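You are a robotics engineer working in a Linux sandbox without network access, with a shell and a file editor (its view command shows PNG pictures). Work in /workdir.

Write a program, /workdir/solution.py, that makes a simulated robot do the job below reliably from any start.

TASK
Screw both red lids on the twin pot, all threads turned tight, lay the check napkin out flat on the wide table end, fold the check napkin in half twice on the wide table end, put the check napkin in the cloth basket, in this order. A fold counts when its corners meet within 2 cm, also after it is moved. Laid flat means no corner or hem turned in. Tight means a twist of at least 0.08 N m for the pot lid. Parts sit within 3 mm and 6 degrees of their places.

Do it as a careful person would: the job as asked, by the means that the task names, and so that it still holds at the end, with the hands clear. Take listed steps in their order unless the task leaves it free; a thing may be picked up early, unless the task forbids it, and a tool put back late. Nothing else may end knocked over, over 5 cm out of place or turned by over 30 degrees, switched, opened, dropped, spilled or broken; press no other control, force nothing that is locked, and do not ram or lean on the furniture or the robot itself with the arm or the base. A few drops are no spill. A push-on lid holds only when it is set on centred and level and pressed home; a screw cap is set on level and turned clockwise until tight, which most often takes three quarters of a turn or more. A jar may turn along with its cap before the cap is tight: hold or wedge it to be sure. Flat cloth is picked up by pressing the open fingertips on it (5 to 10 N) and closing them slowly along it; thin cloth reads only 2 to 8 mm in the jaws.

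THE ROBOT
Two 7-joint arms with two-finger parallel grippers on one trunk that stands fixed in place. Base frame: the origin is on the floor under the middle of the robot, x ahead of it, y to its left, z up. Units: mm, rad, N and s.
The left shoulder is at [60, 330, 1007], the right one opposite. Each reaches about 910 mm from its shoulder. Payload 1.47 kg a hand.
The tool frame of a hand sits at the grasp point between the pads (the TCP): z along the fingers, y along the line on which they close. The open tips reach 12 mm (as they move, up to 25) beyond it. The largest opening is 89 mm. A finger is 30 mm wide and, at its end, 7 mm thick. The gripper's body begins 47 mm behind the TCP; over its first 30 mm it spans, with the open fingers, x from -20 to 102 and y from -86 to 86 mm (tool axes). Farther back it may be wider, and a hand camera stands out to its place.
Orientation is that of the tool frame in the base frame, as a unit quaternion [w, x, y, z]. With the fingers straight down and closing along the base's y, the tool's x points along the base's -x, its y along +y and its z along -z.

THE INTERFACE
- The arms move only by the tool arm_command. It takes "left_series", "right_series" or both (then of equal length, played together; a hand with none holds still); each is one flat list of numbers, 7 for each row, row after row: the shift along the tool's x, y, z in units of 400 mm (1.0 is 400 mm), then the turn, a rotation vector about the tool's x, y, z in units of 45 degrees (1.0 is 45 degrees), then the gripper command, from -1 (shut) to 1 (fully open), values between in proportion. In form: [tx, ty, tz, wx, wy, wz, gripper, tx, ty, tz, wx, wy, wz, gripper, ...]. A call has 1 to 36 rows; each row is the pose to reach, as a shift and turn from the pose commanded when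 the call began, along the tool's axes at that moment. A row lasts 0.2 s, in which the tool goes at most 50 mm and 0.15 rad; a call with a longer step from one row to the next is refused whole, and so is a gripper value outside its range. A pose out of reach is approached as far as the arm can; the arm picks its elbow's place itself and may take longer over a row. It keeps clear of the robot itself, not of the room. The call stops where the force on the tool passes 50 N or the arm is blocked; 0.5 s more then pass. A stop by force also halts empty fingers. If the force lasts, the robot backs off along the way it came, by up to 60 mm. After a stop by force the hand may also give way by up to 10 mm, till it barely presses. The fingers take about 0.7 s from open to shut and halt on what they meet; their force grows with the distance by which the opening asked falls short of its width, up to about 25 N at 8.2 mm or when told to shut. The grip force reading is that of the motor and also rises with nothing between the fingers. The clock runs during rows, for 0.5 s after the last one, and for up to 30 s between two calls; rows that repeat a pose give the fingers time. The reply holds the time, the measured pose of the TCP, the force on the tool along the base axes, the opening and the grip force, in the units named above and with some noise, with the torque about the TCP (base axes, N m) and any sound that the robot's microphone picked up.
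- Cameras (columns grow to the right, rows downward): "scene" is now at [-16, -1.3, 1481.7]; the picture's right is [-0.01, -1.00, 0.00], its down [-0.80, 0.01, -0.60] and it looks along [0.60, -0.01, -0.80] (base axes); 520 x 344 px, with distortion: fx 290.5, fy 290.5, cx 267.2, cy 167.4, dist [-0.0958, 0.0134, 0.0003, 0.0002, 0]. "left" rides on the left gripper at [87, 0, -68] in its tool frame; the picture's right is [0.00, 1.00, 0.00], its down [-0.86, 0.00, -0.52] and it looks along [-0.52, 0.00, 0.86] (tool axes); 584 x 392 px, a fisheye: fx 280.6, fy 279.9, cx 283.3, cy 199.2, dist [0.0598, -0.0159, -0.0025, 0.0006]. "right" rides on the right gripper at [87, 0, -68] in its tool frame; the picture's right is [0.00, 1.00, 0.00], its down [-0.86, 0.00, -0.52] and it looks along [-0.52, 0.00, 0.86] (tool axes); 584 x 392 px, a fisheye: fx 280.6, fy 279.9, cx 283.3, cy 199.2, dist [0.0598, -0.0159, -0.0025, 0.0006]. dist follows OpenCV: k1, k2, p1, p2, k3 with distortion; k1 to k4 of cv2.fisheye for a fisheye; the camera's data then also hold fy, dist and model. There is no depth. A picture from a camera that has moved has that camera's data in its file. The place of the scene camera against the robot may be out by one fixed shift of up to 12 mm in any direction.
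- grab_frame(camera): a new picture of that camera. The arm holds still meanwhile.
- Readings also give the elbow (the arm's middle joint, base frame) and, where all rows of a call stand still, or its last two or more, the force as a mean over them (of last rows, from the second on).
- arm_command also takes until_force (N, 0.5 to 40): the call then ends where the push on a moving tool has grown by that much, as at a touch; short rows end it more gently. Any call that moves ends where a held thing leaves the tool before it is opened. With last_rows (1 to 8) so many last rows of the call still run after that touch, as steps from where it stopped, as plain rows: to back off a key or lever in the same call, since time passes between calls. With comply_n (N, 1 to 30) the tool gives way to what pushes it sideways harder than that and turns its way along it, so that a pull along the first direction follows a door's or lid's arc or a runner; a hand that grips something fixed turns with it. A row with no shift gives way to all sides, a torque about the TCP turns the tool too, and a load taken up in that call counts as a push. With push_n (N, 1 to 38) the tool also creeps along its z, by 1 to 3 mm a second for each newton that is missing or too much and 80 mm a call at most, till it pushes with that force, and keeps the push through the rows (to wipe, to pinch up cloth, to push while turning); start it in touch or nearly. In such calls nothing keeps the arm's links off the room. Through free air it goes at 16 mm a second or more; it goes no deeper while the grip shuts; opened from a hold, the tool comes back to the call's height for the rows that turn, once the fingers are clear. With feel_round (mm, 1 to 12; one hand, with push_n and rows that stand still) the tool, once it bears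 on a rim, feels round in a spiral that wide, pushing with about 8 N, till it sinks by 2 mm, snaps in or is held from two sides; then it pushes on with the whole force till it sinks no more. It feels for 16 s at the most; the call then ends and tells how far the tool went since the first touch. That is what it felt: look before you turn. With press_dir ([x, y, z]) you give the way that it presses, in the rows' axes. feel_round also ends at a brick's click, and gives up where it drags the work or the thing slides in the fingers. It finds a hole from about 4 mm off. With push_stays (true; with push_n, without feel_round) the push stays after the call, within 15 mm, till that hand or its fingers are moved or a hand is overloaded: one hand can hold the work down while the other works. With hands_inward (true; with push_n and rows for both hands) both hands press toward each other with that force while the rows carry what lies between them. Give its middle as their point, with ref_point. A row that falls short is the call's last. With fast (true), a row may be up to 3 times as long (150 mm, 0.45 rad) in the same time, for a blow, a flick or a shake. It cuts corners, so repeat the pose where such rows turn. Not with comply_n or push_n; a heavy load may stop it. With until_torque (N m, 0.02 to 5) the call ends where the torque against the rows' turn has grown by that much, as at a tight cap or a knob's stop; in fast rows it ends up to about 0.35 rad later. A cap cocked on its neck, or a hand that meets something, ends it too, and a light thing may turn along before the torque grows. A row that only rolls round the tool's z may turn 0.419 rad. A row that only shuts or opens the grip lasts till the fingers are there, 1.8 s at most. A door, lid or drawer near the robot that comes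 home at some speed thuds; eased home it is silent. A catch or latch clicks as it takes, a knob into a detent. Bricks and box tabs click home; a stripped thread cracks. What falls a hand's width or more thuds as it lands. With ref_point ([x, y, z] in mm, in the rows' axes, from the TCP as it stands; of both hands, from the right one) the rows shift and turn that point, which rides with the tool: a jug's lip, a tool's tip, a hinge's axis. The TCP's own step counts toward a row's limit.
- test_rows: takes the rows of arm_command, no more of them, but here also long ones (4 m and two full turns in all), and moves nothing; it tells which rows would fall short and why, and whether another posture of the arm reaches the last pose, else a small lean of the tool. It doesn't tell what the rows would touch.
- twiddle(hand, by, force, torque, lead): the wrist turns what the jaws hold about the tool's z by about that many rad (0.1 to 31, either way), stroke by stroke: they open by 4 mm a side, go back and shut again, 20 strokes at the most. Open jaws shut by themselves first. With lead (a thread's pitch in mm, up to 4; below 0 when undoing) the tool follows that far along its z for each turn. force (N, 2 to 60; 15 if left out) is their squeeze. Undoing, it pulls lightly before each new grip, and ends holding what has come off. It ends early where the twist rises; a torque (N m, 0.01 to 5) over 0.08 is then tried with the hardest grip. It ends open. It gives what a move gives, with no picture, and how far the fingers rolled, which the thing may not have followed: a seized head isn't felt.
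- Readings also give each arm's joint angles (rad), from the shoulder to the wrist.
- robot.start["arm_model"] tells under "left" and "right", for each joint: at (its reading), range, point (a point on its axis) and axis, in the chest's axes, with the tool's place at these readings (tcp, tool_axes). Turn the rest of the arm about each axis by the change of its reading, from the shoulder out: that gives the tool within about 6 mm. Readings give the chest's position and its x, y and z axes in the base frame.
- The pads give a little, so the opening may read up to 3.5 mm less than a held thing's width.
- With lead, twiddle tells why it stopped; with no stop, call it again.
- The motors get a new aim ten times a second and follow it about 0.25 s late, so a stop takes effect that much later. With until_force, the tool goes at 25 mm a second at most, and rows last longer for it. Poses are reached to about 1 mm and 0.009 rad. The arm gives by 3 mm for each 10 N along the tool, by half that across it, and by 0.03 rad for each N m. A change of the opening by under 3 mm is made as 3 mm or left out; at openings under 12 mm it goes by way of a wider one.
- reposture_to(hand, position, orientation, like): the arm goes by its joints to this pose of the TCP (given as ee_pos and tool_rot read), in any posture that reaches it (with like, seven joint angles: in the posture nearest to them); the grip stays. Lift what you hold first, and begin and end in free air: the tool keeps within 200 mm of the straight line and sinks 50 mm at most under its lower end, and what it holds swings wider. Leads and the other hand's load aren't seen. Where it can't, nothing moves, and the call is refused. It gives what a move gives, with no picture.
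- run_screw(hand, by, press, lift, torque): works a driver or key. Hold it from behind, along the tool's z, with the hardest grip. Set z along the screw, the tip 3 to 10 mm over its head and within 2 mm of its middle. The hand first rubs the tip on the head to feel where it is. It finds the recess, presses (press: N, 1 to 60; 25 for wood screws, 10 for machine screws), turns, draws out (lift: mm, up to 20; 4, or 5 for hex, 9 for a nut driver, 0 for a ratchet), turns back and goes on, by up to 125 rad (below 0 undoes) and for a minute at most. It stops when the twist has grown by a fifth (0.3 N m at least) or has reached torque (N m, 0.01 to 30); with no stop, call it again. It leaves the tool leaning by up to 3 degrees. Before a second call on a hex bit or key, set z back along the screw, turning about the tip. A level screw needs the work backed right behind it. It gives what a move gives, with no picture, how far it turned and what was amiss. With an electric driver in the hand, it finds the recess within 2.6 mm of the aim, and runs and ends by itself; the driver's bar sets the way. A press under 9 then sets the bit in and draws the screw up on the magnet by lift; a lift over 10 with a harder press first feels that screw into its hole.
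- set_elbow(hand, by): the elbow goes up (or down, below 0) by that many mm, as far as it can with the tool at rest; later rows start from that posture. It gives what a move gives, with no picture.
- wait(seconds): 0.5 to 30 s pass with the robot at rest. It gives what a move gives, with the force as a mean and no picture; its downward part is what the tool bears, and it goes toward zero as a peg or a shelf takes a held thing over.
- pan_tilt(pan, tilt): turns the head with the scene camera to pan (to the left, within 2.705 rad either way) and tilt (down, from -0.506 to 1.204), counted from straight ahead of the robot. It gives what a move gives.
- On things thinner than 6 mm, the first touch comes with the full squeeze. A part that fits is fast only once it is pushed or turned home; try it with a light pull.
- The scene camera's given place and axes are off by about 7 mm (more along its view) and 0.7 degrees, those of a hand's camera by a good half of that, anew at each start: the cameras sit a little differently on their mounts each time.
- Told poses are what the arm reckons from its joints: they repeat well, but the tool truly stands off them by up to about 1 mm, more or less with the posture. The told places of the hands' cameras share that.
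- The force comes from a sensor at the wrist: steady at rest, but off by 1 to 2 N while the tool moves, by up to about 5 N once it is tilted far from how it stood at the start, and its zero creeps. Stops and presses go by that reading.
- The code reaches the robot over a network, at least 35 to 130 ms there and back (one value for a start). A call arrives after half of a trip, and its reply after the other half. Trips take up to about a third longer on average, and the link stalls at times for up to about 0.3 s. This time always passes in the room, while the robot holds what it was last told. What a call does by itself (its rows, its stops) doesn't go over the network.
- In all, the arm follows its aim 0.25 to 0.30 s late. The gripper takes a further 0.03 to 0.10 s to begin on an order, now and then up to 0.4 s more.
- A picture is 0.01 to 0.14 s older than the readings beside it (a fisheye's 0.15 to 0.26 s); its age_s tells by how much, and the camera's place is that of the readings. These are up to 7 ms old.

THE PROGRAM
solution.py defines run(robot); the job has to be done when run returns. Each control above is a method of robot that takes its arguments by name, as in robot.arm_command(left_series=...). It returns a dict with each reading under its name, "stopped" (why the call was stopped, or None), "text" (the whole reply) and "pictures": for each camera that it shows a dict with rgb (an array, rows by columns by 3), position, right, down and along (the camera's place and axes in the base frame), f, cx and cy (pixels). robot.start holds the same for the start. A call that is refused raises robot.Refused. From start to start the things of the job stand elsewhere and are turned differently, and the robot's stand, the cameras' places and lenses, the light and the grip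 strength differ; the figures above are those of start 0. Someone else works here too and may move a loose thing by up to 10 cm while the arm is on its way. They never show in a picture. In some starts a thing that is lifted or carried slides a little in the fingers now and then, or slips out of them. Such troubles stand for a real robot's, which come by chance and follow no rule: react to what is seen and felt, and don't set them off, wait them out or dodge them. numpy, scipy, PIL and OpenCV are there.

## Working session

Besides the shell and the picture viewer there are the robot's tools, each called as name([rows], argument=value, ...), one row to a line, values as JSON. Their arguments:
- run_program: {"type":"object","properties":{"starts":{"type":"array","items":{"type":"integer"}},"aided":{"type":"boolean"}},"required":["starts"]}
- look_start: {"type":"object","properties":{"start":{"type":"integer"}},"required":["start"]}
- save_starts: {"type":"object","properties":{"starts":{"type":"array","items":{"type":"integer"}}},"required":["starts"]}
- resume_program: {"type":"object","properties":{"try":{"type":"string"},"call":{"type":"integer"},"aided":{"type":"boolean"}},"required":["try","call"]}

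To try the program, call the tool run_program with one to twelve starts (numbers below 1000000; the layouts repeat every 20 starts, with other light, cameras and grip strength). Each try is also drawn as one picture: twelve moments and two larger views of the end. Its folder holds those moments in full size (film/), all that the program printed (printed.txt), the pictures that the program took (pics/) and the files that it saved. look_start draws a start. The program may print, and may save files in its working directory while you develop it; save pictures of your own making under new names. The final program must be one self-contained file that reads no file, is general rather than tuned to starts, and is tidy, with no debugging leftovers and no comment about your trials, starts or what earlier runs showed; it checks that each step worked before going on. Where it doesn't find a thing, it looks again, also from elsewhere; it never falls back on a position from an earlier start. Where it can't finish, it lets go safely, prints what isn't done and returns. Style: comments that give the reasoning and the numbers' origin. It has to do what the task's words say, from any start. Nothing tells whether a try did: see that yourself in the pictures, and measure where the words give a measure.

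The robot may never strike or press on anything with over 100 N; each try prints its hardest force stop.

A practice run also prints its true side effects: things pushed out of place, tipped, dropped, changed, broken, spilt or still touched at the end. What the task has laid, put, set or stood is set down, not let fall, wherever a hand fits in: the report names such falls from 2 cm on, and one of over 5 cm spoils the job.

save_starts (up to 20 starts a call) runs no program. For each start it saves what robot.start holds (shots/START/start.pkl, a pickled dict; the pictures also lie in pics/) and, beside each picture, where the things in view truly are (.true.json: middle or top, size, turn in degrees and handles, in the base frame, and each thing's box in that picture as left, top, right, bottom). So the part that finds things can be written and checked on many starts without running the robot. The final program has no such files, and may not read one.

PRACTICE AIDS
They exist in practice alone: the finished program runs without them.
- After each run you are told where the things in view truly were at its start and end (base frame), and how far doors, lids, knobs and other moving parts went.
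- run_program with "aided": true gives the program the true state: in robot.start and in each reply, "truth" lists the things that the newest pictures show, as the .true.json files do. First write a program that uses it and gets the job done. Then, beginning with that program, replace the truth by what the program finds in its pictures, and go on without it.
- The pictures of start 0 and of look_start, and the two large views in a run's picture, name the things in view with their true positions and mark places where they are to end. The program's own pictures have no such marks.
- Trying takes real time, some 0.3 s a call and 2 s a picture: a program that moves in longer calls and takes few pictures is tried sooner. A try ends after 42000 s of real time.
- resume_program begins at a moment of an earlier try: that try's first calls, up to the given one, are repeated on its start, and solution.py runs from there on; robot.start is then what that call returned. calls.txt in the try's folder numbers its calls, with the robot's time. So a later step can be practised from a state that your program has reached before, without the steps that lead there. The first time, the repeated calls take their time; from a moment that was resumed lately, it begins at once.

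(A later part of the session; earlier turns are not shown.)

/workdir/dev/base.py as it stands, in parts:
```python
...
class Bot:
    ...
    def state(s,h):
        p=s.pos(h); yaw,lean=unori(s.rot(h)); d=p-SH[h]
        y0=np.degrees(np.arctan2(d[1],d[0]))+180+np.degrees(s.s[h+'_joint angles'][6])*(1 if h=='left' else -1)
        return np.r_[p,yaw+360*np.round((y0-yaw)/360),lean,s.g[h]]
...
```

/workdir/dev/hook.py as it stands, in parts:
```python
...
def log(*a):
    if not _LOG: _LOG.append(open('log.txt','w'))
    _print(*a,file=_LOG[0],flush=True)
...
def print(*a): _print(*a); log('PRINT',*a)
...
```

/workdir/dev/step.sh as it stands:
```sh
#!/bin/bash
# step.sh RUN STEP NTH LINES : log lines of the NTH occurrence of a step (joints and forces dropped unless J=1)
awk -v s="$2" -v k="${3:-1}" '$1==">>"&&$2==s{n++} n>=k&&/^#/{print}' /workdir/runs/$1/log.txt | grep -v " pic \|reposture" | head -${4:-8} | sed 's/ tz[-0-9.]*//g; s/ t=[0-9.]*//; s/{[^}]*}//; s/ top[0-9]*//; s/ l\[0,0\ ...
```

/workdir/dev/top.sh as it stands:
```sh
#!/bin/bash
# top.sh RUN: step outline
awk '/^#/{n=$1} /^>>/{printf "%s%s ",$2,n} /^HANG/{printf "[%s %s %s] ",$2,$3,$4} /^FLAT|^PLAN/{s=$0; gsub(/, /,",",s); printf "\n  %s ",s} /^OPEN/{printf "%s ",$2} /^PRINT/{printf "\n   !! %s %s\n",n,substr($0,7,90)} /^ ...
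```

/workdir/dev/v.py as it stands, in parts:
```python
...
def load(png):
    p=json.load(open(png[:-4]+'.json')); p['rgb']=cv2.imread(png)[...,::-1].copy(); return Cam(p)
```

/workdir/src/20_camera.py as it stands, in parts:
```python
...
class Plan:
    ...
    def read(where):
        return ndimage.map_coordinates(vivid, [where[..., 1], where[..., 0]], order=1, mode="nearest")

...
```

```bash
cd /workdir; python3 dev/f2.py 094; for s in 137 122 127; do echo "== $s"; dev/top.sh 094_start$s; done
```

```text
120 V2 L in(01,23) [ 7.2 -0.8] mid [-0.4 -3.4] slide [ 7.3 -4. ] gath [-21, 10, 10, -20] op 4.9/4.6 1.9/2.3 1.9/2.3 hangdx -47 dz -21 err 98.7 ['55.2']
120 V1 L in(01,23) [20.7 18.7] mid [0.9 2.9] slide [ 7.8 -1.7] gath [7, -15, -16, 9] op 6.1/1.9 1.5/1.9 1.5/1.9 hangdx 58 dz 31 err 120.3 ['48.7']
121 V2 R in(01,23) [8.  9.5] mid [-0.1 -1.1] slide [10.5  2.3] gath [-13, 18, 17, -11] op 4.4/5.1 4.1/2.0 4.1/2.0 hangdx 3 dz 4 err 9.9 ['1.3']
121 V1 R in(01,23) [22.6 21.6] mid [ 3.1 -2.4] slide [8.9 1. ] gath [-16, 15, 16, -16] op 3.7/3.1 3.7/1.7 3.7/1.7 hangdx -1 dz 8 err 12.4 ['5.7']
122 V1 L in(01,23) [17.6 18.1] mid [ 1.1 -4.9] slide [ 6.5 -3.4] gath [-20, 10, 11, -19] op 3.5/3.3 3.5/3.3 3.5/3.3 hangdx 5 dz 9 err 18.0 ['11.2']
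122 V2 L in(01,23) [ 5.3 -9.2] mid [-0.7 -7.2] slide [ 6.2 -2.2] gath [-26, 11, 11, -22] op 3.5/1.5 2.0/1.5 2.0/1.5 hangdx -109 dz -26 err 167.3 ['71.6']
123 V2 L in(01,23) [8.2 8.7] mid [-4.5 -3.5] slide [ 8.9 -5.8] gath [-20, 12, 11, -20] op 3.2/3.5 2.9/3.5 2.9/3.5 hangdx 4 dz 4 err 8.7 ['6.7']
123 V1 L in(01,23) [22.  21.5] mid [-1.2 -0.7] slide [8.7 1.1] gath [-16, 15, 15, -16] op 3.5/3.5 3.2/3.2 3.2/3.2 hangdx 1 dz 3 err 12.4 ['11.1']
126 V2 L in(01,23) [5.8 4.8] mid [ 2.6 -6.4] slide [ 8.6 -1.9] gath [-16, 14, 14, -16] op 2.8/5.6 2.4/2.4 2.4/2.4 hangdx 44 dz 26 err 66.1 ['48.9']
126 V1 L in(01,23) [19.4 18.9] mid [ 2.6 -6.4] slide [ 6.9 -2.3] gath [-21, 9, 16, -20] op 3.6/4.1 2.0/4.1 2.0/4.1 hangdx 10 dz 11 err 35.2 ['21.0']
127 V2 L in(01,23) [8.  7.5] mid [1.4 0.4] slide [ 7.9 -4.8] gath [-23, 10, 10, -23] op 2.0/2.4 2.0/2.4 2.0/2.4 hangdx 53 dz 28 err 89.5 ['47.5']
127 V1 L in(01,23) [21.9 21.9] mid [ 3.9 -0.6] slide [ 9.  -0.3] gath [-20, 11, 17, -20] op 3.6/5.6 2.0/2.4 2.0/2.4 hangdx 10 dz 2 err 36.1 ['45.4']
129 V2 L in(01,23) [8.1 7.6] mid [ 4.4 -2.1] slide [ 7.4 -0.6] gath [-16, 13, 13, -15] op 4.0/3.6 4.0/2.9 4.0/2.9 hangdx 0 dz 6 err 13.3 ['6.7']
129 V1 L in(01,23) [22.  22.5] mid [6.4 0.4] slide [ 7.4 -1.4] gath [-16, 15, 15, -17] op 3.6/4.7 2.2/1.4 2.2/1.4 hangdx 136 dz 32 err 191.1 ['61.2']
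132 V1 L in(01,23) [20.7 20.7] mid [1.9 1.4] slide [ 6.7 -2.6] gath [-18, 11, 11, -19] op 4.9/2.7 4.6/2.3 4.6/2.3 hangdx 6 dz 5 err 16.7 ['18.5']
132 V2 L in(01,23) [ 9.2 10.2] mid [ 0.3 -0.7] slide [ 8.3 -5.3] gath [-20, 11, 12, -20] op 4.9/2.7 2.3/2.3 2.3/2.3 hangdx 2 dz 3 err 10.5 ['6.7']
135 V1 L in(01,23) [20.3 21.3] mid [ 1.9 -0.6] slide [ 7.  -1.3] gath [-18, 13, 14, -18] op 4.3/4.0 4.0/3.6 4.0/3.6 hangdx 5 dz 4 err 11.8 ['13.5']
135 V2 L in(01,23) [11.7 -2.3] mid [ 2. -4.] slide [ 8.3 -2.7] gath [-18, 11, 14, -18] op 5.2/4.3 2.9/3.2 2.9/3.2 hangdx -9 dz -5 err 22.4 ['16.2']
136 V2 L in(01,23) [8.9 8.9] mid [ 2.8 -0.2] slide [ 5.2 -2.4] gath [-16, 11, 13, -17] op 5.0/4.0 4.3/4.0 4.3/4.0 hangdx 3 dz 6 err 13.2 ['1.9']
136 V1 L in(01,23) [20.6 22.1] mid [ 0.5 -0.5] slide [ 5.3 -2.5] gath [-18, 13, 13, -18] op 3.6/4.0 3.6/3.6 3.6/3.6 hangdx 7 dz 6 err 8.6 ['3.6']
139 V2 L in(01,23) [6.9 5.9] mid [ 2.3 -3.2] slide [ 7.4 -1.9] gath [-18, 14, 14, -18] op 3.2/4.4 2.7/3.6 2.7/3.6 hangdx -2 dz 4 err 14.0 ['1.6']
139 V1 L in(01,23) [19.8 19.3] mid [-2.8 -1.3] slide [ 6.3 -5.1] gath [10, -21, -22, 11] op 4.1/4.1 2.4/2.4 2.4/2.4 hangdx -5 dz -2 err 21.8 ['10.1']
== 137

  {[200,161,208,187] gaps [16,22,21,27] area 0.307 skew -34} make_room#5 
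  {[198,164,210,186] gaps [17,20,25,27] area 0.31 skew -26} LONG#7 catch#13 [422 l:c0@46 r:c2@24] catch#30 [470 l:c0@43 r:c2@34] swap#41 [375 l:c0@33 r:c1@25] False catch#55 [448 l:c3@24 r:c1@28] swap#71 [327 l:c0@25 r:c1@29] True  
  {[360,199,374,217] gaps [0,0,3,8] area 0.684 skew -4} draw_out#90 
  {[366,271,386,274] gaps [2,10,4,6] area 0.925 skew -3} NEAR#96 [336 l:c0@20 r:c1@41]  
  {[368,217,382,225] gaps [0,0,4,13] area 0.744 skew -1} draw_out#108 
  {[368,273,387,275] gaps [5,9,4,10] area 0.936 skew 6} LONG#114 catch#120 [463 l:c0@36 r:c2@21] swap#131 [359 l:c0@36 r:c1@27] True  
  {[369,229,419,189] gaps [0,0,14,20] area 0.725 skew 1} draw_out#150 
  {[404,234,412,281] gaps [7,5,3,15] area 0.941 skew 43} NEAR#156 
   !! #162 napkin: stopped in row 3 (right hand): the held thing left the tool; the commanded pose is
put_down#162 
  {[226,108,207,103] gaps [3,16,1,9] area 0.202 skew -13} LONG#172 catch#179 [411 l:c1@52 r:c3@25] catch#191 [492 l:c1@28 r:c3@25] swap#207 [394 l:c1@28 r:c0@22] True  
  {[393,212,413,208] gaps [0,0,12,7] area 0.756 skew 16} draw_out#227 
  {[403,272,413,276] gaps [2,3,9,5] area 1.004 skew 15} smooth#233 
  FLAT blunt [12,12,25,11] skew 15 [403,273,414,274] c1:in3z1 c0:in1z1 c3:in12z10 c2:in1z1 off[-2.  2.] tskew 3 iron#237 iron#242 
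  FLAT blunt [12,12,25,11] skew 8 [411,269,416,272] c1:in1z1 c0:in0z1 c3:in12z8 c2:in0z1 off[-2.  1.] tskew -4 iron#251 iron#256 
  FLAT blunt [14,14,26,9] skew 8 [413,270,416,273] c1:in2z1 c0:in1z1 c3:in11z8 c2:in-0z1 off[-1.  2.] tskew -3 iron#265 iron#270 
  FLAT blunt [11,14,22,9] skew 6 [413,270,417,272] c1:in1z1 c0:in2z1 c3:in12z8 c2:in1z1 off[-1.  1.] tskew -4 
   !! #279 napkin: a corner doesn't come to lie flat
put_down#279 
  {[413,268,417,275] gaps [1,3,7,5] area 1.012 skew 5} smooth#284 
  FLAT blunt [12,12,24,11] skew 8 [414,269,417,273] c1:in2z1 c0:in1z1 c3:in11z8 c2:in0z1 off[-1.  1.] tskew -4 iron#289 iron#294 
  FLAT blunt [12,12,25,9] skew 7 [415,270,417,274] c1:in2z1 c0:in2z1 c3:in13z8 c2:in1z1 off[-1.  1.] tskew -4 iron#303 iron#308 
  FLAT blunt [11,11,26,9] skew 8 [414,269,417,274] c1:in2z1 c0:in1z1 c3:in12z8 c2:in0z1 off[-1.  2.] tskew -3 iron#317 iron#322 
  FLAT blunt [12,11,25,9] skew 7 [414,269,417,273] c1:in2z1 c0:in1z1 c3:in12z8 c2:in0z1 off[-1.  2.] tskew -4 
   !! #333 napkin: a corner doesn't come to lie flat
put_down#333 
== 122

  {[203,161,209,186] gaps [18,23,20,26] area 0.31 skew -34} make_room#6 
  {[203,165,209,185] gaps [19,22,25,25] area 0.312 skew -25} LONG#19 catch#25 [437 l:c0@31 r:c2@23] swap#36 
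   !! #42 napkin: no place to pinch the napkin
put_down#42 
  {[139,292,305,192] gaps [7,9,13,2] area 0.337 skew 265} LONG#50 catch#56 [423 l:c0@23 r:c2@48] catch#68 [493 l:c0@22 r:c2@23] swap#79 [387 l:c0@22 r:c1@23] True  
  {[390,219,409,171] gaps [0,0,9,7] area 0.697 skew 1} draw_out#98 
  {[408,271,410,274] gaps [3,1,3,6] area 1.001 skew 13} smooth#104 
  FLAT blunt [12,12,14,26] skew 14 [405,271,412,271] c0:in3z1 c1:in-0z6 c2:in-1z2 c3:in9z1 off[-5.  2.] tskew 21 iron#109 
  FLAT blunt [11,14,14,12] skew 2 [413,273,413,273] c0:in1z1 c1:in1z7 c2:in0z2 c3:in7z1 off[-4.  0.] tskew 10 fold_lengthwise#118 
  M [411.6,138.7,422.0,137.8] strip 4.4 T [[491,284,727],[491,-128,721],[490,-130,724],[493,274,725]] top 729.0 0.51 fold_crosswise#133 
  PLAN {'left': [11.0,-0.0],'right': [22.0,-0.0]} -50 
  M [208.5,146.2,209.4,138.0] strip 16.2 packet 11.2 T [[507,17,721],[498,16,726],[498,15,729],[496,31,721]] top 733.0 0.26 
  {[208,149,212,137] gaps [2,4,7,3] area 0.27 skew -1} LONG#158 catch#164 [472 l:c0@26 r:c2@22] swap#175 [336 l:c3@29 r:c2@23] True  
  {[398,227,407,213] gaps [13,0,4,11] area 0.789 skew -29} draw_out#203 
  {[406,268,416,276] gaps [7,4,2,6] area 1.0 skew -15} smooth#209 
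  FLAT blunt [16,11,12,9] skew -14 [404,270,417,273] c3:in7z10 c2:in2z14 c1:in5z5 c0:in5z3 off[ 1. -1.] tskew -20 iron#213 
  FLAT blunt [16,11,11,12] skew -10 [411,268,415,271] c3:in8z10 c2:in2z14 c1:in5z6 c0:in3z3 off[ 0. -1.] tskew -19 iron#223 
  FLAT blunt [16,14,12,11] skew -8 [410,269,416,272] c3:in9z10 c2:in1z14 c1:in5z6 c0:in2z3 off[ 0. -1.] tskew -20 fold_lengthwise#233 
  M [409.0,140.3,423.4,133.7] strip 9.2 T [[489,262,736],[495,-146,730],[469,-152,721],[486,255,721]] top 736.0 0.5 fold_crosswise#250 
  PLAN {'left': [15.0,0.0],'right': [23.0,0.0]} -49 
  M [219.3,189.2,206.7,165.8] packet 71.6 T [[512,20,721],[512,19,726],[381,-18,721],[345,11,720]] top 754.0 0.37 
== 127

  {[197,164,211,187] gaps [17,19,25,26] area 0.309 skew -25} make_room#5 
  {[200,165,209,185] gaps [17,20,25,24] area 0.31 skew -24} LONG#7 catch#13 [456 l:c0@29 r:c2@23] swap#24 [373 l:c0@24 r:c1@27] True  
  {[381,222,407,162] gaps [3,0,13,13] area 0.669 skew -6} draw_out#43 
  {[407,273,411,271] gaps [2,1,4,9] area 0.998 skew 6} smooth#49 
  FLAT blunt [12,12,11,24] skew 5 [407,271,409,269] c0:in-0z1 c1:in3z5 c2:in-2z1 c3:in5z1 off[-4. -2.] tskew 16 iron#53 
  FLAT blunt [11,11,11,14] skew -1 [411,271,412,271] c0:in0z1 c1:in1z5 c2:in-4z1 c3:in-1z1 off[-3. -0.] tskew 2 fold_lengthwise#62 
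  M [415.8,136.6,414.8,136.1] strip 7.9 T [[645,241,721],[646,-173,721],[644,-174,721],[646,240,721]] top 728.0 0.51 fold_crosswise#78 
  PLAN {'left': [15.0,-0.0],'right': [23.0,-0.0]} -53 
  M [234.0,172.4,209.8,135.7] strip 74.2 packet 47.5 T [[585,7,721],[567,-18,721],[651,13,721],[634,33,725]] top 749.0 0.29 
  {[237,176,205,138] gaps [1,29,1,10] area 0.298 skew -63} LONG#104 catch#110 [414 l:c0@38 r:c2@23] catch#122 [484 l:c0@36 r:c2@27] swap#133 [362 l:c0@32 r:c1@23] True  
  {[374,219,405,194] gaps [2,0,26,21] area 0.706 skew 5} draw_out#153 
  {[400,235,411,242] gaps [8,1,11,11] area 0.875 skew 17} NEAR#159 
   !! #163 napkin: the napkin is not in the fingers
put_down#163 
  {[61,543,519,291] gaps [47,23,152,9] area 0.626 skew 336} LONG#171 catch#177 [480 l:c0@38 r:c2@32] swap#188 [383 l:c0@38 r:c1@23] True  
  {[394,225,411,208] gaps [0,0,14,8] area 0.776 skew 18} draw_out#207 
  {[405,270,413,272] gaps [5,1,8,7] area 0.995 skew 19} smooth#213 
  FLAT blunt [11,12,12,25] skew 18 [404,268,412,271] c0:in1z1 c1:in4z7 c2:in-1z1 c3:in5z1 off[-5.  0.] tskew 27 iron#217 
  FLAT blunt [11,11,11,18] skew 4 [413,270,414,273] c0:in-1z1 c1:in4z7 c2:in0z1 c3:in-1z1 off[-2. -1.] tskew 7 fold_lengthwise#226 
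  M [418.2,137.2,417.5,138.5] strip 6.7 T [[650,247,722],[639,-163,721],[639,-168,723],[650,243,722]] top 729.0 0.51 fold_crosswise#242 
  PLAN {'left': [11.0,-0.0],'right': [22.0,-1.0]} -54 
  M [214.4,170.4,215.1,138.5] strip 64.0 packet 45.4 T [[614,12,721],[639,9,721],[650,14,721],[621,22,724]] top 742.0 0.29 
```

```bash
cd /workdir; cat > dev/f1.py <<'E'
import sys,re,glob,numpy as np
for pre in sys.argv[1:]:
  for f in sorted(glob.glob(f'/workdir/runs/{pre}*/log.txt')):
    L=open(f).read().split('\n')
    for i,l in enumerate(L):
        if l.startswith('>> fold_lengthwise'):
            fl=[x for x in L[:i] if x.startswith('FLAT')][-1]
            bl=re.search(r'blunt (\[.*?\])',fl)[1].replace(' ','')
            cs=re.findall(r'c(\d):in(-?\d+)z(\d+)',fl)
            nx=[x for x in L[i:i+70] if x.startswith('TRUE') or x.startswith('PRINT')]
            ms=[x for x in L[i:i+70] if x.startswith('MEAS')]
            if not nx or nx[0].startswith('PRINT'): print(f.split('/')[-2],'X',nx[:1]); continue
            c=np.array(eval(re.search(r'(\[\[.*\]\])',nx[0])[1])); o=[int(k[0]) for k in cs]; c=c[o]
            e2=''
            if len(nx)>1:
                e2=max(eval(re.search(r'\]\] (\[.*?\])',nx[1])[1])) if nx[1].startswith('TRUE') else nx[1][14:44]
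                if nx[1].startswith('TRUE'): e2=f"{e2} m{ms[1].split()[-1]}"
            print(f.split('/')[-2].replace('start',''),bl,' '.join(f'c{a}:{b}/{z}' for a,b,z in cs),'tsk',fl.split()[-1],'| L',(c[0]-c[3]).tolist(),'R',(c[1]-c[2]).tolist(),'m',ms[0].split()[-3],'|',e2)
E
python3 dev/f1.py 090 093 094 | sed 's/, /,/g'
```

```text
090_80 [11,12,12,16] c0:2/1 c1:2/5 c2:1/1 c3:8/3 tsk 11 | L [-1,9,-3] R [-2,2,-4] m 5.2 | 9.9 m8.3
090_81 [14,11,12,12] c0:4/1 c1:-2/5 c2:1/1 c3:1/1 tsk -12 | L [-3,-3,-1] R [-2,-4,-3] m 5.9 | the arm fell short
090_81 [14,12,11,14] c0:2/1 c1:-1/6 c2:1/3 c3:1/1 tsk 6 | L [-3,3,-1] R [1,5,-4] m 1.9 | 118.4 m140.5
090_82 [12,12,11,15] c0:2/1 c1:1/6 c2:-2/1 c3:0/1 tsk 7 | L [0,3,-1] R [-1,5,-2] m 3.7 | 118.0 m116.7
090_82 [15,11,12,16] c0:-4/1 c1:2/7 c2:-1/1 c3:3/1 tsk -3 | L [0,1,0] R [-3,-1,-4] m 115.7 | after the first fold the corne
090_83 [12,12,14,19] c0:3/1 c1:1/4 c2:-1/1 c3:3/1 tsk 5 | L [-2,3,0] R [-1,3,0] m 4.6 | 21.2 m13.4
090_86 [12,11,11,14] c0:2/3 c1:1/3 c2:-1/1 c3:2/1 tsk 7 | L [-1,5,-1] R [-1,6,0] m 1.6 | 64.8 m44.8
090_86 [9,12,14,15] c0:0/5 c1:2/1 c2:-4/1 c3:3/2 tsk 7 | L [0,4,-3] R [-1,3,0] m 5.8 | 10.3 m3.7
090_87 [9,11,9,16] c0:-1/1 c1:0/8 c2:-3/1 c3:2/1 tsk 7 | L [-1,4,0] R [-1,2,-2] m 2.3 | 9.7 m11.5
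090_89 [14,11,11,12] c0:3/1 c1:0/4 c2:-0/1 c3:0/9 tsk 6 | L [-2,4,-10] R [0,3,-1] m 3.0 | 102.8 m87.8
090_89 [15,11,9,14] c0:0/1 c1:1/5 c2:-1/1 c3:2/4 tsk 11 | L [-2,5,-1] R [-2,7,0] m 8.2 | 124.3 m154.1
090_92 [12,12,9,12] c0:-1/2 c1:-0/6 c2:-2/3 c3:11/4 tsk 16 | L [0,12,-4] R [-1,4,-4] m 4.7 | 11.7 m5.3
090_93 [11,10,14,16] c0:5/1 c1:1/6 c2:-0/1 c3:1/1 tsk -2 | L [-2,-1,0] R [0,1,-3] m 6.2 | 10.4 m8.1
090_93 [12,14,14,11] c3:2/7 c2:2/1 c1:-2/1 c0:-0/1 tsk -7 | L [0,-5,-5] R [-4,-3,-1] m 1.6 | 94.8 m99.3
090_96 [11,12,9,14] c0:2/1 c1:1/5 c2:2/4 c3:6/4 tsk 8 | L [0,8,-5] R [0,0,-6] m 1.8 | 14.5 m2.5
090_96 [14,12,12,16] c0:-2/1 c1:0/1 c2:-1/1 c3:2/3 tsk 10 | L [0,7,-4] R [0,5,0] m 2.7 | 14.3 m3.6
090_99 [22,9,12,11] c3:10/7 c2:-1/10 c1:-1/1 c0:1/3 tsk -16 | L [-10,-16,-6] R [0,-2,-1] m 3.7 | 20.5 m8.1
093_100 [9,10,9,15] c0:-2/1 c1:-1/5 c2:-4/1 c3:6/2 tsk 19 | L [1,13,-2] R [-1,6,0] m 4.5 | 
093_102 [19,14,14,14] c3:10/6 c2:1/2 c1:5/1 c0:1/1 tsk -8 | L [-10,-11,-3] R [-2,0,-2] m 4.9 | 
093_103 [11,11,11,15] c0:-5/1 c1:1/6 c2:-3/1 c3:-0/1 tsk 4 | L [0,-1,-1] R [-5,0,0] m 4.2 | in row 11 (right hand): the he
093_104 [11,12,9,14] c0:0/1 c1:2/6 c2:-4/1 c3:6/2 tsk 17 | L [2,11,-2] R [-1,4,-1] m 3.0 | in row 4 (left hand): the arm 
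093_105 [9,14,11,14] c0:2/7 c1:3/9 c2:14/1 c3:7/2 tsk -3 | L [0,10,-5] R [0,1,-1] m 7.3 | 
093_107 [12,11,11,14] c0:-4/1 c1:3/7 c2:-0/6 c3:1/1 tsk 1 | L [3,-1,0] R [-4,-1,-11] m 0.2 | 
093_108 [11,12,11,12] c0:-0/1 c1:1/5 c2:-4/2 c3:6/2 tsk 19 | L [2,13,-3] R [-1,4,-4] m 2.8 | 
093_109 [12,12,9,14] c0:-3/1 c1:4/5 c2:-3/1 c3:3/1 tsk 16 | L [1,11,-1] R [0,5,0] m 7.3 | in row 3 (right hand): the hel
093_110 [9,12,10,15] c0:-1/1 c1:2/5 c2:-3/1 c3:4/1 tsk 13 | L [1,11,-1] R [0,3,-1] m 9.0 | in row 8 (right hand): the hel
093_111 [12,12,11,14] c0:1/1 c1:0/7 c2:-2/1 c3:9/4 tsk 15 | L [4,11,-4] R [0,3,-1] m 3.3 | in row 3 (right hand): the hel
093_113 [12,11,12,12] c0:3/1 c1:-0/8 c2:1/1 c3:5/2 tsk 4 | L [-1,6,-3] R [0,-2,-3] m 5.0 | 
093_114 [15,11,11,12] c0:-1/1 c1:3/7 c2:-3/1 c3:8/7 tsk 17 | L [2,8,-7] R [-3,4,0] m 7.4 | fell short
094_120 [15,11,12,11] c3:7/10 c2:-3/1 c1:-1/1 c0:-1/1 tsk -2 | L [-14,-11,0] R [-2,5,0] m 4.1 | 98.7 m55.2
094_120 [16,12,19,14] c1:2/1 c0:1/1 c3:10/7 c2:0/7 tsk -3 | L [-3,2,-3] R [7,-6,-7] m 2.5 | 120.3 m48.7
094_121 [11,12,11,16] c0:6/1 c1:-1/8 c2:0/1 c3:1/1 tsk 1 | L [-3,2,0] R [0,0,-3] m 3.7 | 9.9 m1.3
094_121 [15,11,11,11] c0:3/1 c1:1/9 c2:-3/1 c3:8/16 tsk 14 | L [3,9,-14] R [-1,2,-1] m 3.4 | 12.4 m5.7
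094_122 [11,14,14,12] c0:1/1 c1:1/7 c2:0/2 c3:7/1 tsk 10 | L [-2,10,2] R [1,2,-3] m 4.4 | 18.0 m11.2
094_122 [16,14,12,11] c3:9/10 c2:1/14 c1:5/6 c0:2/3 tsk -20 | L [-3,-7,-15] R [-26,-6,-9] m 9.2 | 167.3 m71.6
094_123 [12,12,11,16] c0:1/1 c1:1/8 c2:-1/2 c3:1/1 tsk -3 | L [0,-1,0] R [-1,-1,-3] m 3.8 | 8.7 m6.7
094_123 [9,14,12,15] c0:0/7 c1:1/1 c2:-0/2 c3:2/1 tsk -3 | L [1,0,-1] R [0,-1,-4] m 5.4 | 12.4 m11.1
094_126 [9,11,11,15] c0:-1/1 c1:3/8 c2:-2/1 c3:7/2 tsk 15 | L [2,12,-5] R [0,6,-2] m 3.5 | 66.1 m48.9
094_126 [11,12,12,14] c0:-0/3 c1:2/7 c2:-2/1 c3:7/2 tsk 17 | L [2,13,-4] R [-1,5,0] m 9.7 | 35.2 m21.0
094_127 [11,11,11,14] c0:0/1 c1:1/5 c2:-4/1 c3:-1/1 tsk 2 | L [-1,1,0] R [2,1,0] m 7.9 | 89.5 m47.5
094_127 [11,11,11,18] c0:-1/1 c1:4/7 c2:0/1 c3:-1/1 tsk 7 | L [0,4,0] R [0,5,-2] m 6.7 | 36.1 m45.4
094_129 [11,12,12,12] c0:2/1 c1:2/7 c2:-1/1 c3:9/2 tsk 12 | L [1,10,-3] R [0,3,-1] m 6.7 | 13.3 m6.7
094_129 [14,12,12,18] c0:-2/1 c1:2/6 c2:-1/2 c3:1/1 tsk 13 | L [0,7,-1] R [-1,5,-3] m 2.4 | 191.1 m61.2
094_132 [12,10,12,16] c0:2/1 c1:1/5 c2:-1/1 c3:0/1 tsk -3 | L [-1,0,0] R [1,1,0] m 6.9 | 16.7 m18.5
094_132 [9,12,9,15] c0:0/1 c1:1/1 c2:-2/6 c3:0/1 tsk -1 | L [-2,1,0] R [0,1,-5] m 7.0 | 10.5 m6.7
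094_135 [15,11,11,16] c0:-0/1 c1:1/8 c2:-2/1 c3:-1/1 tsk 3 | L [-1,2,0] R [-1,3,-2] m 3.0 | 11.8 m13.5
094_135 [12,9,14,14] c3:2/8 c2:5/16 c1:1/1 c0:0/1 tsk -6 | L [0,-4,-3] R [-28,-8,0] m 6.4 | 22.4 m16.2
094_136 [11,9,14,18] c0:0/1 c1:0/7 c2:0/1 c3:2/1 tsk 4 | L [-1,4,0] R [1,2,-4] m 4.6 | 13.2 m1.9
094_136 [11,11,14,16] c0:1/1 c1:-1/6 c2:1/2 c3:0/1 tsk -1 | L [-2,0,-1] R [-1,2,-2] m 3.4 | 8.6 m3.6
094_139 [15,11,9,15] c0:0/1 c1:3/7 c2:-2/1 c3:8/4 tsk 15 | L [3,8,-3] R [-1,3,-2] m 9.3 | 14.0 m1.6
094_139 [14,16,14,14] c2:-0/1 c3:4/1 c0:-1/1 c1:9/3 tsk 12 | L [0,3,-9] R [-1,0,-1] m 0.7 | 21.8 m10.1
```

```bash
cd /workdir; cat dev/q15.py /tmp/off.py; cut -c1-330 runs/091_start89/log.txt | sed 's/ j=\[[^]]*\]//g; s/ tz[-0-9.]*//g' | tail -22; for r in 094_start129 094_start126; do F=1 dev/step.sh $r fold_crosswise 2 8; done
```

```text
MEASURED={67:[[506, 242], [509, -173], [646, -173], [644, 249]],89:[[510,306],[509,-108],[646,-108],[647,312]]}
def run(robot):
    b,L=start(robot)
    try:
        c=np.array(MEASURED[b.n],float); nl,nr,fr,fl=c
        along=unit(nl+fl-nr-fr); hems=(fl+fr)/2; crest=(nl+nr)/2; out=-across(along)
        far,near='left','right'
        grips={h:Pose(above(p,15*np.sin(np.radians(l))),jaw_yaw(along,180)+t,l*out,op) for h,p,t,l,op in ((far,hems+(12-IN)*out,0,LEAN,OP),(near,crest+(NIN+12)*out,180,NLEAN,NOP))}
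        b.move({h:[leaning(h,p.shifted(by)) for by in ([0,150*SIDE[h],130],[0,0,100],[0,0,45])] for h,p in grips.items()},rest=2)
        for h,p in grips.items():
            by=Napkin(Plan(b.look(h),p.tip,90,TABLE_Z+3)).to_middle(p.tip[:2],along); grips[h]=p.shifted([*(by+DY)*along,0])
        touch_down(b,grips)
        def here(h,k): return replace(b.pose(h),opening=grips[h].opening*k)
        def jaws(ks,hs=SIDE,**how): b.move({h:[here(h,k) for k in ks] for h in hs},**how)
        def lift(z,hs=SIDE,**how): b.move({h:[b.pose(h).shifted([0,0,z])] for h in hs},**how)
        def snap(): b.look(far)
        SHUT=list(np.linspace(1,0,8))
        exec(STEPS)
        _,st=plan_crosswise(L,hems,crest,along)
        lay_doubled(b,grips,LONG-EXTRA,(st-hems[1])*LEFTWARD,along,0)
        o=cs(b); log('END',(o-o.mean(0)).round().tolist(),spreadof(b))
        part_hands(b,*SIDE); measure(b,L.spot(NEAR_HEM + SHORT / 4, 70))
    except Setback as e: print(e)
OP,NOP,IN,NIN,LEAN,NLEAN,DY,EXTRA=32,32,19,3,15,22,0,18
STEPS='''
jaws([1]*5+SHUT,push_n=13); lift(13.4,rows=3); snap()
b.grip(SIDE,24); b.move({h:[replace(p.shifted([0,0,3]),opening=24)] for h,p in grips.items()},rows=2); snap()
jaws([.75]*5+list(np.linspace(.75,0,6)),push_n=13); lift(13.4,rows=3); snap()
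'''
MIDDLE [640.0, 102.0] -5.7
#3 pic right
MIDDLE [524.0, 99.0] -0.1
#4 t=355.6 L[640,96,49] y180 l[15,0] e0.5 op31.3 F[-0.4,0.3,-0.4] R[524,98,50] y360 l[22,0] e0.8 op31.3 F[0.6,0.0,0.5]     | [[642,307,721],[644,-107,721],[644,-110,722],[644,303,731]] top733 o0.51
#5 t=357.8 L[639.3,96.9,9.2] y180 l[15,0] e0.6 op31.3 F[0.0,0.4,-0.8] R[525.0,99.1,11.2] y360 l[22,0] e0.5 op31.3 F[0.4,0.0,0.4]  {'until_force': 8}   | [[642,307,721],[644,-107,721],[644,-110,722],[644,303,731]] top733 o0.51
#6 t=362.4 L[646.2,94.5,5.2] y180 l[16,-1] e8.3 op2.0 F[-0.9,0.6,13.3] R[534.1,101.2,5.5] y360 l[22,0] e11.0 op2.4 F[-0.2,-2.5,13.8]  {'push_n': 13}   | [[647,294,721],[638,-97,721],[639,-98,722],[653,285,730]] top739 o0.47
#7 pic left
#8 t=363.6 L[642.7,96.9,8.2] y180 l[15,0] e11.3 op2.0 F[0.4,0.4,-0.4] R[530.8,99.3,8.7] y360 l[22,0] e10.8 op2.4 F[0.5,0.2,0.2]     | [[646,293,721],[638,-97,721],[640,-97,722],[651,285,730]] top742 o0.48
#9 pic left
#10 t=364.9 L[642.8,96.9,8.3] y180 l[15,0] e0.2 op40.1 F[0.5,0.4,-0.4]     | [[646,293,721],[638,-97,721],[639,-97,722],[651,285,730]] top743 o0.48
#11 pic left
#12 t=366.1 R[531,100,17] y360 l[22,0] e0.2 op2.4 F[0.5,0.2,0.1]     | [[646,293,721],[638,-97,721],[639,-97,722],[651,285,730]] top750 o0.47
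#13 t=367.1 L[643.2,96.8,14.2] y180 l[15,0] e0.5 op40.1 F[0.0,0.7,-0.4]     | [[646,293,721],[638,-97,721],[639,-97,722],[651,285,730]] top750 o0.47
#14 pic left
#15 t=368.4 L[639.1,96.7,6.6] y180 l[15,0] e0.5 op40.1 F[0.2,0.3,-0.3]     | [[646,293,721],[638,-97,721],[639,-97,722],[651,285,730]] top750 o0.47
#16 pic left
#17 t=372.4 L[646.4,95.1,4.9] y180 l[15,0] e7.6 op3.1 F[-2.0,2.1,13.9]  {'push_n': 13}   | [[661,274,721],[650,-84,721],[651,-84,722],[669,261,730]] top751 o0.44
#18 pic left
#19 t=373.7 L[642.9,96.7,7.9] y180 l[15,0] e11.0 op2.7 F[-0.1,0.2,-0.1]     | [[661,274,721],[651,-83,721],[653,-82,722],[670,260,730]] top754 o0.44
#20 pic left
#21 t=376.8 L[638,96,226] y180 l[15,0] e1.3 op2.7 F[-0.2,0.3,-0.5] R[524,98,228] y360 l[22,0] e0.9 op2.4 F[0.5,0.5,0.0]     | [[664,101,765],[655,89,762],[662,86,765],[668,122,781]] top972 o0.05
END sag [5.5 9.  9.5] inner [ 9. 12.  3.] outer [ 6. 36. 16.]
#201 L[619,250,133] y180 l[11,0] op33.5 F[0.3,-0.6,0.0] R[527,-52,134] y360 l[22,-1] op31.7 F[0.6,0.1,-0.4] | [[645,311,721],[642,-103,721],[643,-108,724],[645,304,722]] o0.51
#204 L[620,100,47] y180 l[11,0] op33.5 F[0.2,-0.5,0.0] R[525,100,51] y360 l[22,0] op31.7 F[0.4,0.2,-0.2] 
#207 L[621,97,48] y180 l[11,0] op33.5 F[0.3,-0.6,0.0] R[531,102,51] y360 l[22,0] op31.7 F[0.6,0.3,-0.2] 
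#208 L[621.5,97.6,8.1] y180 l[11,0] op33.5 F[0.5,-0.5,-0.1] R[532.0,101.3,10.6] y360 l[22,0] op31.7 F[0.0,-0.6,0.2] 
#209 L[628.9,96.2,4.1] y179 l[11,0] e8.5 op3.6 F[1.0,0.3,16.4] R[541.3,105.9,6.5] y360 l[23,0] e11.4 op4.7 F[-3.0,-1.6,16.9] | [[657,295,721],[646,-88,721],[647,-93,724],[657,287,722]] o0.47
#210 L[624.9,98.4,7.2] y180 l[10,0] e13.5 op2.2 F[3.6,-1.7,-0.4] R[537.2,103.5,9.3] y360 l[22,0] e13.9 op1.4 F[-2.9,1.1,0.7] | [[653,293,721],[646,-86,721],[648,-91,724],[653,286,722]] o0.46
#211 L[619,-51,220] y180 l[10,0] op2.2 F[4.7,-2.4,0.0] R[532,-50,217] y360 l[22,0] op1.4 F[-4.4,1.8,-0.2] | [[549,-3,721],[487,-31,721],[654,-33,754],[655,-33,752]] o0.12
#212 L[625.3,193.8,10.4] y179 l[11,-1] op2.2 F[-2.9,0.2,3.9] R[534.5,199.0,13.6] y359 l[21,0] op1.4 F[3.1,-0.9,-2.5] | [[531,-5,721],[478,26,650],[655,11,721],[626,27,727]] o0.33
#184 L[574,92,132] y180 l[11,0] op32.3 F[0.7,0.4,0.2] R[476,-207,135] y359 l[22,0] op31.6 F[0.1,0.0,0.3] | [[597,152,721],[591,-262,721],[592,-267,721],[595,139,725]] o0.52
#186 L[572,-58,48] y179 l[11,0] op32.3 F[0.5,-0.1,0.1] R[478,-58,50] y359 l[22,0] op31.6 F[-0.2,-0.2,0.2] 
#189 L[574,-58,49] y179 l[10,0] op32.3 F[2.7,-1.1,0.8] R[486,-57,50] y360 l[23,0] op31.6 F[-2.4,0.5,0.3] 
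#190 L[574.6,-57.6,9.0] y179 l[11,0] op32.3 F[5.0,-0.4,1.9] R[484.9,-57.3,10.7] y359 l[22,0] op31.6 F[-4.8,0.0,-1.9] 
#191 L[581.5,-59.9,3.9] y179 l[11,-1] e9.8 op3.6 F[7.4,2.4,17.5] R[493.2,-57.0,6.3] y359 l[23,-1] e8.0 op4.1 F[-7.9,-3.5,12.5] | [[609,131,721],[589,-253,721],[601,-251,721],[606,119,725]] o0.47
#192 L[578.4,-58.6,8.8] y179 l[10,0] e11.4 op2.0 F[9.1,-1.0,4.1] R[489.9,-57.0,12.2] y359 l[22,0] e10.5 op4.1 F[-9.0,0.2,-3.8] | [[609,131,721],[588,-252,721],[601,-250,721],[606,119,725]] o0.47
#193 L[569,-143,214] y180 l[9,1] e8.8 op2.0 F[20.1,-3.8,3.7] R[486,-147,218] y360 l[24,-1] op4.1 F[-20.0,3.5,-3.6] | [[589,-139,735],[572,-150,737],[592,-138,742],[590,-122,753]] o0.06
#194 L[587.5,89.9,13.2] y178 l[12,-1] e14.5 op2.0 F[2.6,2.4,7.0] R[490.1,97.4,14.8] y358 l[20,0] op2.8 F[-2.6,-3.7,-3.7] | [[597,-95,725],[578,-105,721],[596,-103,724],[600,-76,726]] o0.26
```

```bash
cd /workdir; F=1 dev/step.sh 094_start137 iron 1 11; grep -n "^gap" runs/094_start137/log.txt | tail -1; python3 -c "
import pickle;s=pickle.load(open('runs/094_start137/state.pkl','rb'));import numpy as np
print(s['L'][0],np.array(s['L'][1]).min(0),np.array(s['L'][1]).max(0),np.array(s['L'][2]).min(0),s['L'][3])"; cat dev/lib.py dev/z3.py; grep -h "fold_crosswise" -A14 runs/094_*/log.txt | grep -A2 push_n | grep -v "^--" | grep -o " F\[[-0-9.]*," | tr -d 'F[,' | paste - - - - - - | head -24
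```

```text
#238 L[470,217,50] y270 op0.0 F[0.0,-0.1,-0.6] R[721,-176,51] y90 op0.0 F[0.3,0.0,0.9] | [[450,-164,721],[450,237,721],[722,235,721],[713,-171,730]] o0.98
#239 L[470.3,217.0,12.0] y270 op0.0 F[-0.1,0.0,-0.6] R[719.8,-175.2,10.0] y90 op0.0 F[0.4,-0.1,0.2] 
#240 L[478.6,208.3,2.6] y270 op0.0 F[-0.4,-0.4,-0.5] R[711.1,-166.1,3.9] y90 op0.0 F[0.4,-0.1,0.4] | [[450,-164,721],[450,237,721],[722,235,721],[712,-167,724]] o0.98
#241 L[479.5,208.2,0.4] y270 op0.0 F[-0.5,0.5,5.0] R[718.1,-171.3,0.1] y90 op0.0 F[-0.9,0.8,5.2] | [[455,-170,721],[449,237,721],[723,233,721],[719,-172,721]] o0.98
#242 L[477,208,47] y270 op0.0 F[-0.3,-0.4,-0.6] R[718,-172,46] y90 op0.0 F[0.4,0.0,0.5] | [[455,-170,721],[450,235,721],[723,233,721],[717,-173,728]] o0.98
#243 L[706,213,52] y270 op0.0 F[-0.1,-0.3,0.0] R[471,-146,50] y90 op0.0 F[0.2,0.1,0.3] 
#244 L[702.9,214.1,10.2] y270 op0.0 F[-0.2,-0.1,-0.4] R[472.1,-146.0,10.6] y90 op0.0 F[0.4,0.1,0.5] 
#245 L[694.6,205.5,3.2] y270 op0.0 F[-0.3,0.0,-0.6] R[480.5,-137.4,3.5] y90 op0.0 F[0.4,0.1,0.3] 
#246 L[699.9,207.7,0.3] y270 op0.0 F[-0.7,-1.6,5.3] R[479.4,-140.8,0.2] y90 op0.0 F[1.1,1.2,5.3] | [[454,-174,721],[453,236,721],[728,235,721],[717,-172,728]] o0.98
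#247 L[698,210,46] y270 op0.0 F[-0.4,-0.1,-0.9] R[477,-142,47] y90 op0.0 F[0.4,0.1,0.2] | [[455,-173,721],[453,236,721],[726,234,721],[717,-171,728]] o0.98
#248 R[605,12,307] y180 l[7,4] op88.9 F[0.3,0.1,0.2] L[349,442,238] y180 op88.9 F[-0.4,-0.3,-0.4] 
384:gap 488 [430.  30.]
430.0 [ 472.2 -393.6] [ 701.4 -214. ] [460.2 274. ] [[647.0, -342.7], [637.0, -261.3]]
import glob,pickle,re,sys
for _f in sorted(glob.glob('/workdir/src/*.py')): exec(compile(open(_f).read(),_f,'exec'))
np.set_printoptions(suppress=True, linewidth=220, precision=1)
class FakeRobot:
    def __init__(s,d): s.d=d; s.start=dict(d['readings'],pictures={})
    def grab_frame(s,camera): return {'pictures':{camera:s.d['pic']}}
def loadview(f):
    d=pickle.load(open(f,'rb'))
    if d['camera']=='scene': return View(d['pic']),d
    b=Body(FakeRobot(d)); b.mount=dict(d['mount']); b.mount_fit={h:1 for h in SIDE}
    return b.look(d['camera']),d
def loadlayout(run):
    L=Layout(); s=pickle.load(open(f'{run}/state.pkl','rb'))['L']; L.front=s[0]; L.tray=np.array(s[1]); L.basket=np.array(s[2]); L.pot=list(np.array(s[3])); return L
def img(plan,*masks):
    im=plan.rgb.clip(0,255).astype(np.uint8).copy()
    for m,c in zip(masks,[(0,0,255),(0,255,0),(255,0,255)]):
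        cv2.drawContours(im,cv2.findContours(m.astype(np.uint8),cv2.RETR_LIST,cv2.CHAIN_APPROX_NONE)[0],-1,c,1)
    return im[::-1,::-1]
def save(name,ims):
    h=max(i.shape[0] for i in ims)
    cv2.imwrite(name,np.hstack([np.pad(i,((0,h-i.shape[0]),(0,4),(0,0))) for i in ims])[...,::-1])
exec(open('/workdir/dev/lib.py').read())
# z3.py RUN VARIANTS: lifted / opened crops for each SAMPLE
rows=[]
for d in sorted(glob.glob(f'/workdir/runs/{sys.argv[1]}*')):
    L=open(d+'/log.txt').read().split('\n')
    for i,l in enumerate(L):
        if l.startswith('SAMPLE') and l.split()[1] in sys.argv[2]:
            ns=[re.match(r'#(\d+) pic left',x) for x in L[i-1:i+5]]; ns=[m[1] for m in ns if m][:2]; ims=[]
            for n in ns:
                p=pickle.load(open(f'{d}/v{int(n):03d}_left.pkl','rb')); im=p['pic']['rgb'][185:300,200:370,::-1][::-1,::-1]
                ims.append(cv2.resize((255*(im/255.)**0.7).astype(np.uint8),None,fx=1.25,fy=1.25,interpolation=cv2.INTER_CUBIC))
            im=np.vstack(ims); cv2.putText(im,d[-3:]+' '+' '.join(l.split()[1:6]),(3,12),0,0.42,(255,255,0)); rows.append((l.split()[1],im))
ims=[r[1] for r in sorted(rows,key=lambda r:r[0])]; c=int(sys.argv[3]); ims+=[ims[0]*0]*(-len(ims)%c)
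cv2.imwrite('/tmp/a.png',np.vstack([np.hstack(ims[i:i+c]) for i in range(0,len(ims),c)]))
 0.9	 -1.8	 2.4	 -2.8	 4.7	 -5.2
 -2.0	 -0.6	 -0.7	 0.0	 -1.8	 1.0
 -1.8	 -1.4	 0.2	 0.5	 -0.8	 0.4
 -0.6	 -1.1	 -0.5	 0.6	 -1.7	 2.2
 -0.6	 -0.7	 -0.2	 0.4	 -0.4	 0.3
 -1.5	 0.9	 -0.1	 0.3	 -2.8	 3.2
 -1.5	 -0.7	 0.1	 0.5	 -0.3	 0.6
 6.7	 -8.5	 7.2	 -6.9	 16.2	 -15.9
 -0.5	 -0.8	 0.4	 0.1	 0.4	 0.0
 7.4	 -7.9	 9.1	 -9.0	 20.1	 -20.0
 -2.1	 0.1	 -0.7	 -0.7	 -0.7	 -0.1
 -0.3	 -1.4	 -0.4	 -0.8	 0.9	 -2.4
 -0.3	 -0.5	 0.3	 0.2	 0.0	 0.6
 1.0	 -3.0	 3.6	 -2.9	 4.7	 -4.4
 0.0	 0.7	 -0.1	 0.2	 -0.1	 0.2
 -0.5	 -0.4	 0.1	 0.1	 -1.1	 1.2
 -0.2	 -0.6	 0.3	 0.4	 0.2	 0.1
 -0.9	 0.2	 0.7	 0.7	 0.0	 0.7
 -0.1	 -0.5	 -0.1	 0.4	 -1.4	 1.9
 -2.5	 -0.3	 0.2	 0.2	 -0.3	 0.5
 -1.0	 -1.6	 1.9	 -1.3	 0.3	 0.6
 -0.8	 -1.5	 0.0	 0.4	 -0.1	 0.3
```

```bash
cd /workdir; cat src/20_camera.py | sed -n 1,130p
```

```text
# ---------------------------------------------------------------- cameras

# A hand camera's nominal mount in the tool frame: its place, and its right, down and along.
MOUNT_PLACE = np.array([87.0, 0.0, -68.0])
MOUNT_PITCH = 31.2
MOUNT_AXES = Rotation.from_euler("y", -MOUNT_PITCH, degrees=True).apply([[0, 1, 0], [-1, 0, 0], [0, 0, 1]])


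class View:
    """A picture with its lens and the camera's place."""

    def __init__(self, picture, place=None, axes=None):
        self.rgb = picture["rgb"]
        self.place = np.array(picture["position"] if place is None else place, float)
        self.axes = np.array([picture[k] for k in ("right", "down", "along")] if axes is None else axes, float)
        self.focal = np.array([picture["f"], picture.get("fy", picture["f"])])
        self.centre = np.array([picture["cx"], picture["cy"]])
        self.dist = np.array(picture["dist"], float)
        self.fisheye = picture["model"] == "fisheye"
        # Pixels that show the room. The fisheye goes dark 310 px from its centre.
        rows, columns = np.indices(self.rgb.shape[:2])
        self.clear = (np.hypot(columns - self.centre[0], rows - self.centre[1]) < 310).astype(np.uint8)

    def project(self, points):
        x, y, z = np.moveaxis((np.asarray(points, float) - self.place) @ self.axes.T, -1, 0)
        k = self.dist
        if self.fisheye:
            radius = np.hypot(x, y) + 1e-9
            angle = np.arctan2(radius, z)
            scale = angle * np.polyval([k[3], k[2], k[1], k[0], 1], angle ** 2) / radius
            u, v = x * scale, y * scale
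        else:
            x, y = x / np.maximum(z, 1e-3), y / np.maximum(z, 1e-3)
            r2 = x * x + y * y
            scale = np.polyval([k[4], k[1], k[0], 1], r2)
            u = x * scale + 2 * k[2] * x * y + k[3] * (r2 + 2 * x * x)
            v = y * scale + 2 * k[3] * x * y + k[2] * (r2 + 2 * y * y)
        return np.stack([u, v], -1) * self.focal + self.centre

    def sample(self, points):
        """Colours at a 2-D array of points, and whether each of them is in sight."""
        pixels = np.clip(self.project(points), -1e4, 1e4).astype(np.float32)
        rgb = cv2.remap(self.rgb.astype(np.float32), pixels, None, cv2.INTER_LINEAR)
        return rgb, cv2.remap(self.clear, pixels, None, cv2.INTER_NEAREST) > 0

    def onto(self, points, z):
        """Where the sight lines through these points meet the level z."""
        rays = np.asarray(points, float) - self.place
        return (self.place + rays * (z - self.place[2]) / rays[..., 2:])[..., :2]

    def turned(self, axes):
        """The same view in other axes, given as rows."""
        view = copy(self)
        view.place, view.axes = axes @ self.place, self.axes @ axes.T
        return view


def wall_axes(toward):
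    """Up, left and back: in these axes a sheet that hangs across that direction lies level."""
    return np.array([[0, 0, 1], [*across(toward), 0], [*-toward, 0]])


class Plan:
    """A view redrawn from straight above, true to scale for things on the level z."""

    def __init__(self, view, centre, half, z=TABLE_Z + 2, cell=1.0):
        self.view, self.z, self.cell = view, z, cell
        half = np.broadcast_to(half, 2)
        self.origin = np.asarray(centre[:2], float) - half
        self.xy = self.origin + cell * np.moveaxis(np.indices((2 * half / cell).astype(int) + 1), 0, -1)
        self.rgb, self.seen = view.sample(np.dstack([self.xy, np.full(self.xy.shape[:2], z)]))
        # Log ratios to green depend little on light and shade, and a camera's cast shifts them
        # by under 0.08. (redness, blueness): table (1.0, 0.1), tray (-0.7, -0.4), basket
        # (0.2, -0.4), napkin from white (0, -0.1) to yellow (0.15, -0.9). The 4 tames dark noise.
        logs = np.log(cv2.GaussianBlur(self.rgb, (0, 0), 0.8) + 4)
        self.redness, self.blueness = logs[..., 0] - logs[..., 1], logs[..., 2] - logs[..., 1]

    def index(self, places):
        return (np.asarray(places, float) - self.origin) / self.cell

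    def at(self, layer, places):
        """A layer's values at these places; zero off the plan."""
        return ndimage.map_coordinates(layer.astype(np.float32), np.moveaxis(self.index(places), -1, 0), order=1)

    def inside(self, polygon):
        """Mask of the convex hull of these places."""
        mask = np.zeros(self.seen.shape, np.uint8)
        hull = cv2.convexHull(np.round(self.index(polygon)[:, ::-1]).astype(np.int32))
        return cv2.fillConvexPoly(mask, hull, 1) > 0

    def disc(self, diameter):
        size = 2 * int(diameter / self.cell / 2) + 1
        return cv2.getStructuringElement(cv2.MORPH_ELLIPSE, (size, size))

    def opened(self, mask, diameter):
        return cv2.morphologyEx(mask.astype(np.uint8), cv2.MORPH_OPEN, self.disc(diameter)) > 0

    def closed(self, mask, diameter):
        return cv2.morphologyEx(mask.astype(np.uint8), cv2.MORPH_CLOSE, self.disc(diameter)) > 0

    def grown(self, mask, by):
        return cv2.dilate(mask.astype(np.uint8), self.disc(2 * by)) > 0

    def shrunk(self, mask, by):
        return ~self.grown(~mask, by)

    def mean(self, layer, weight, sigma):
        """A layer's local mean over the masked or weighted cells."""
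        total, count = (cv2.GaussianBlur((weight * part).astype(np.float32), (0, 0), sigma / self.cell)
                        for part in (layer, 1))
        return total / (count + 1e-9)

    def area(self, mask):
        return float(mask.sum()) * self.cell ** 2


def best_patch(mask, weight=None):
    """The connected part of a mask that holds the most weight (or area)."""
    labels, count = ndimage.label(mask)
    if not count:
        return mask
    return labels == 1 + np.argmax(ndimage.sum(mask if weight is None else weight, labels, range(1, count + 1)))


def mounted_view(picture, error):
    """A hand camera's view in the tool frame; error is its mount's shift (mm) and turn (rad)."""
    return View(picture, MOUNT_PLACE + error[:3], Rotation.from_rotvec(error[3:]).apply(MOUNT_AXES))
```

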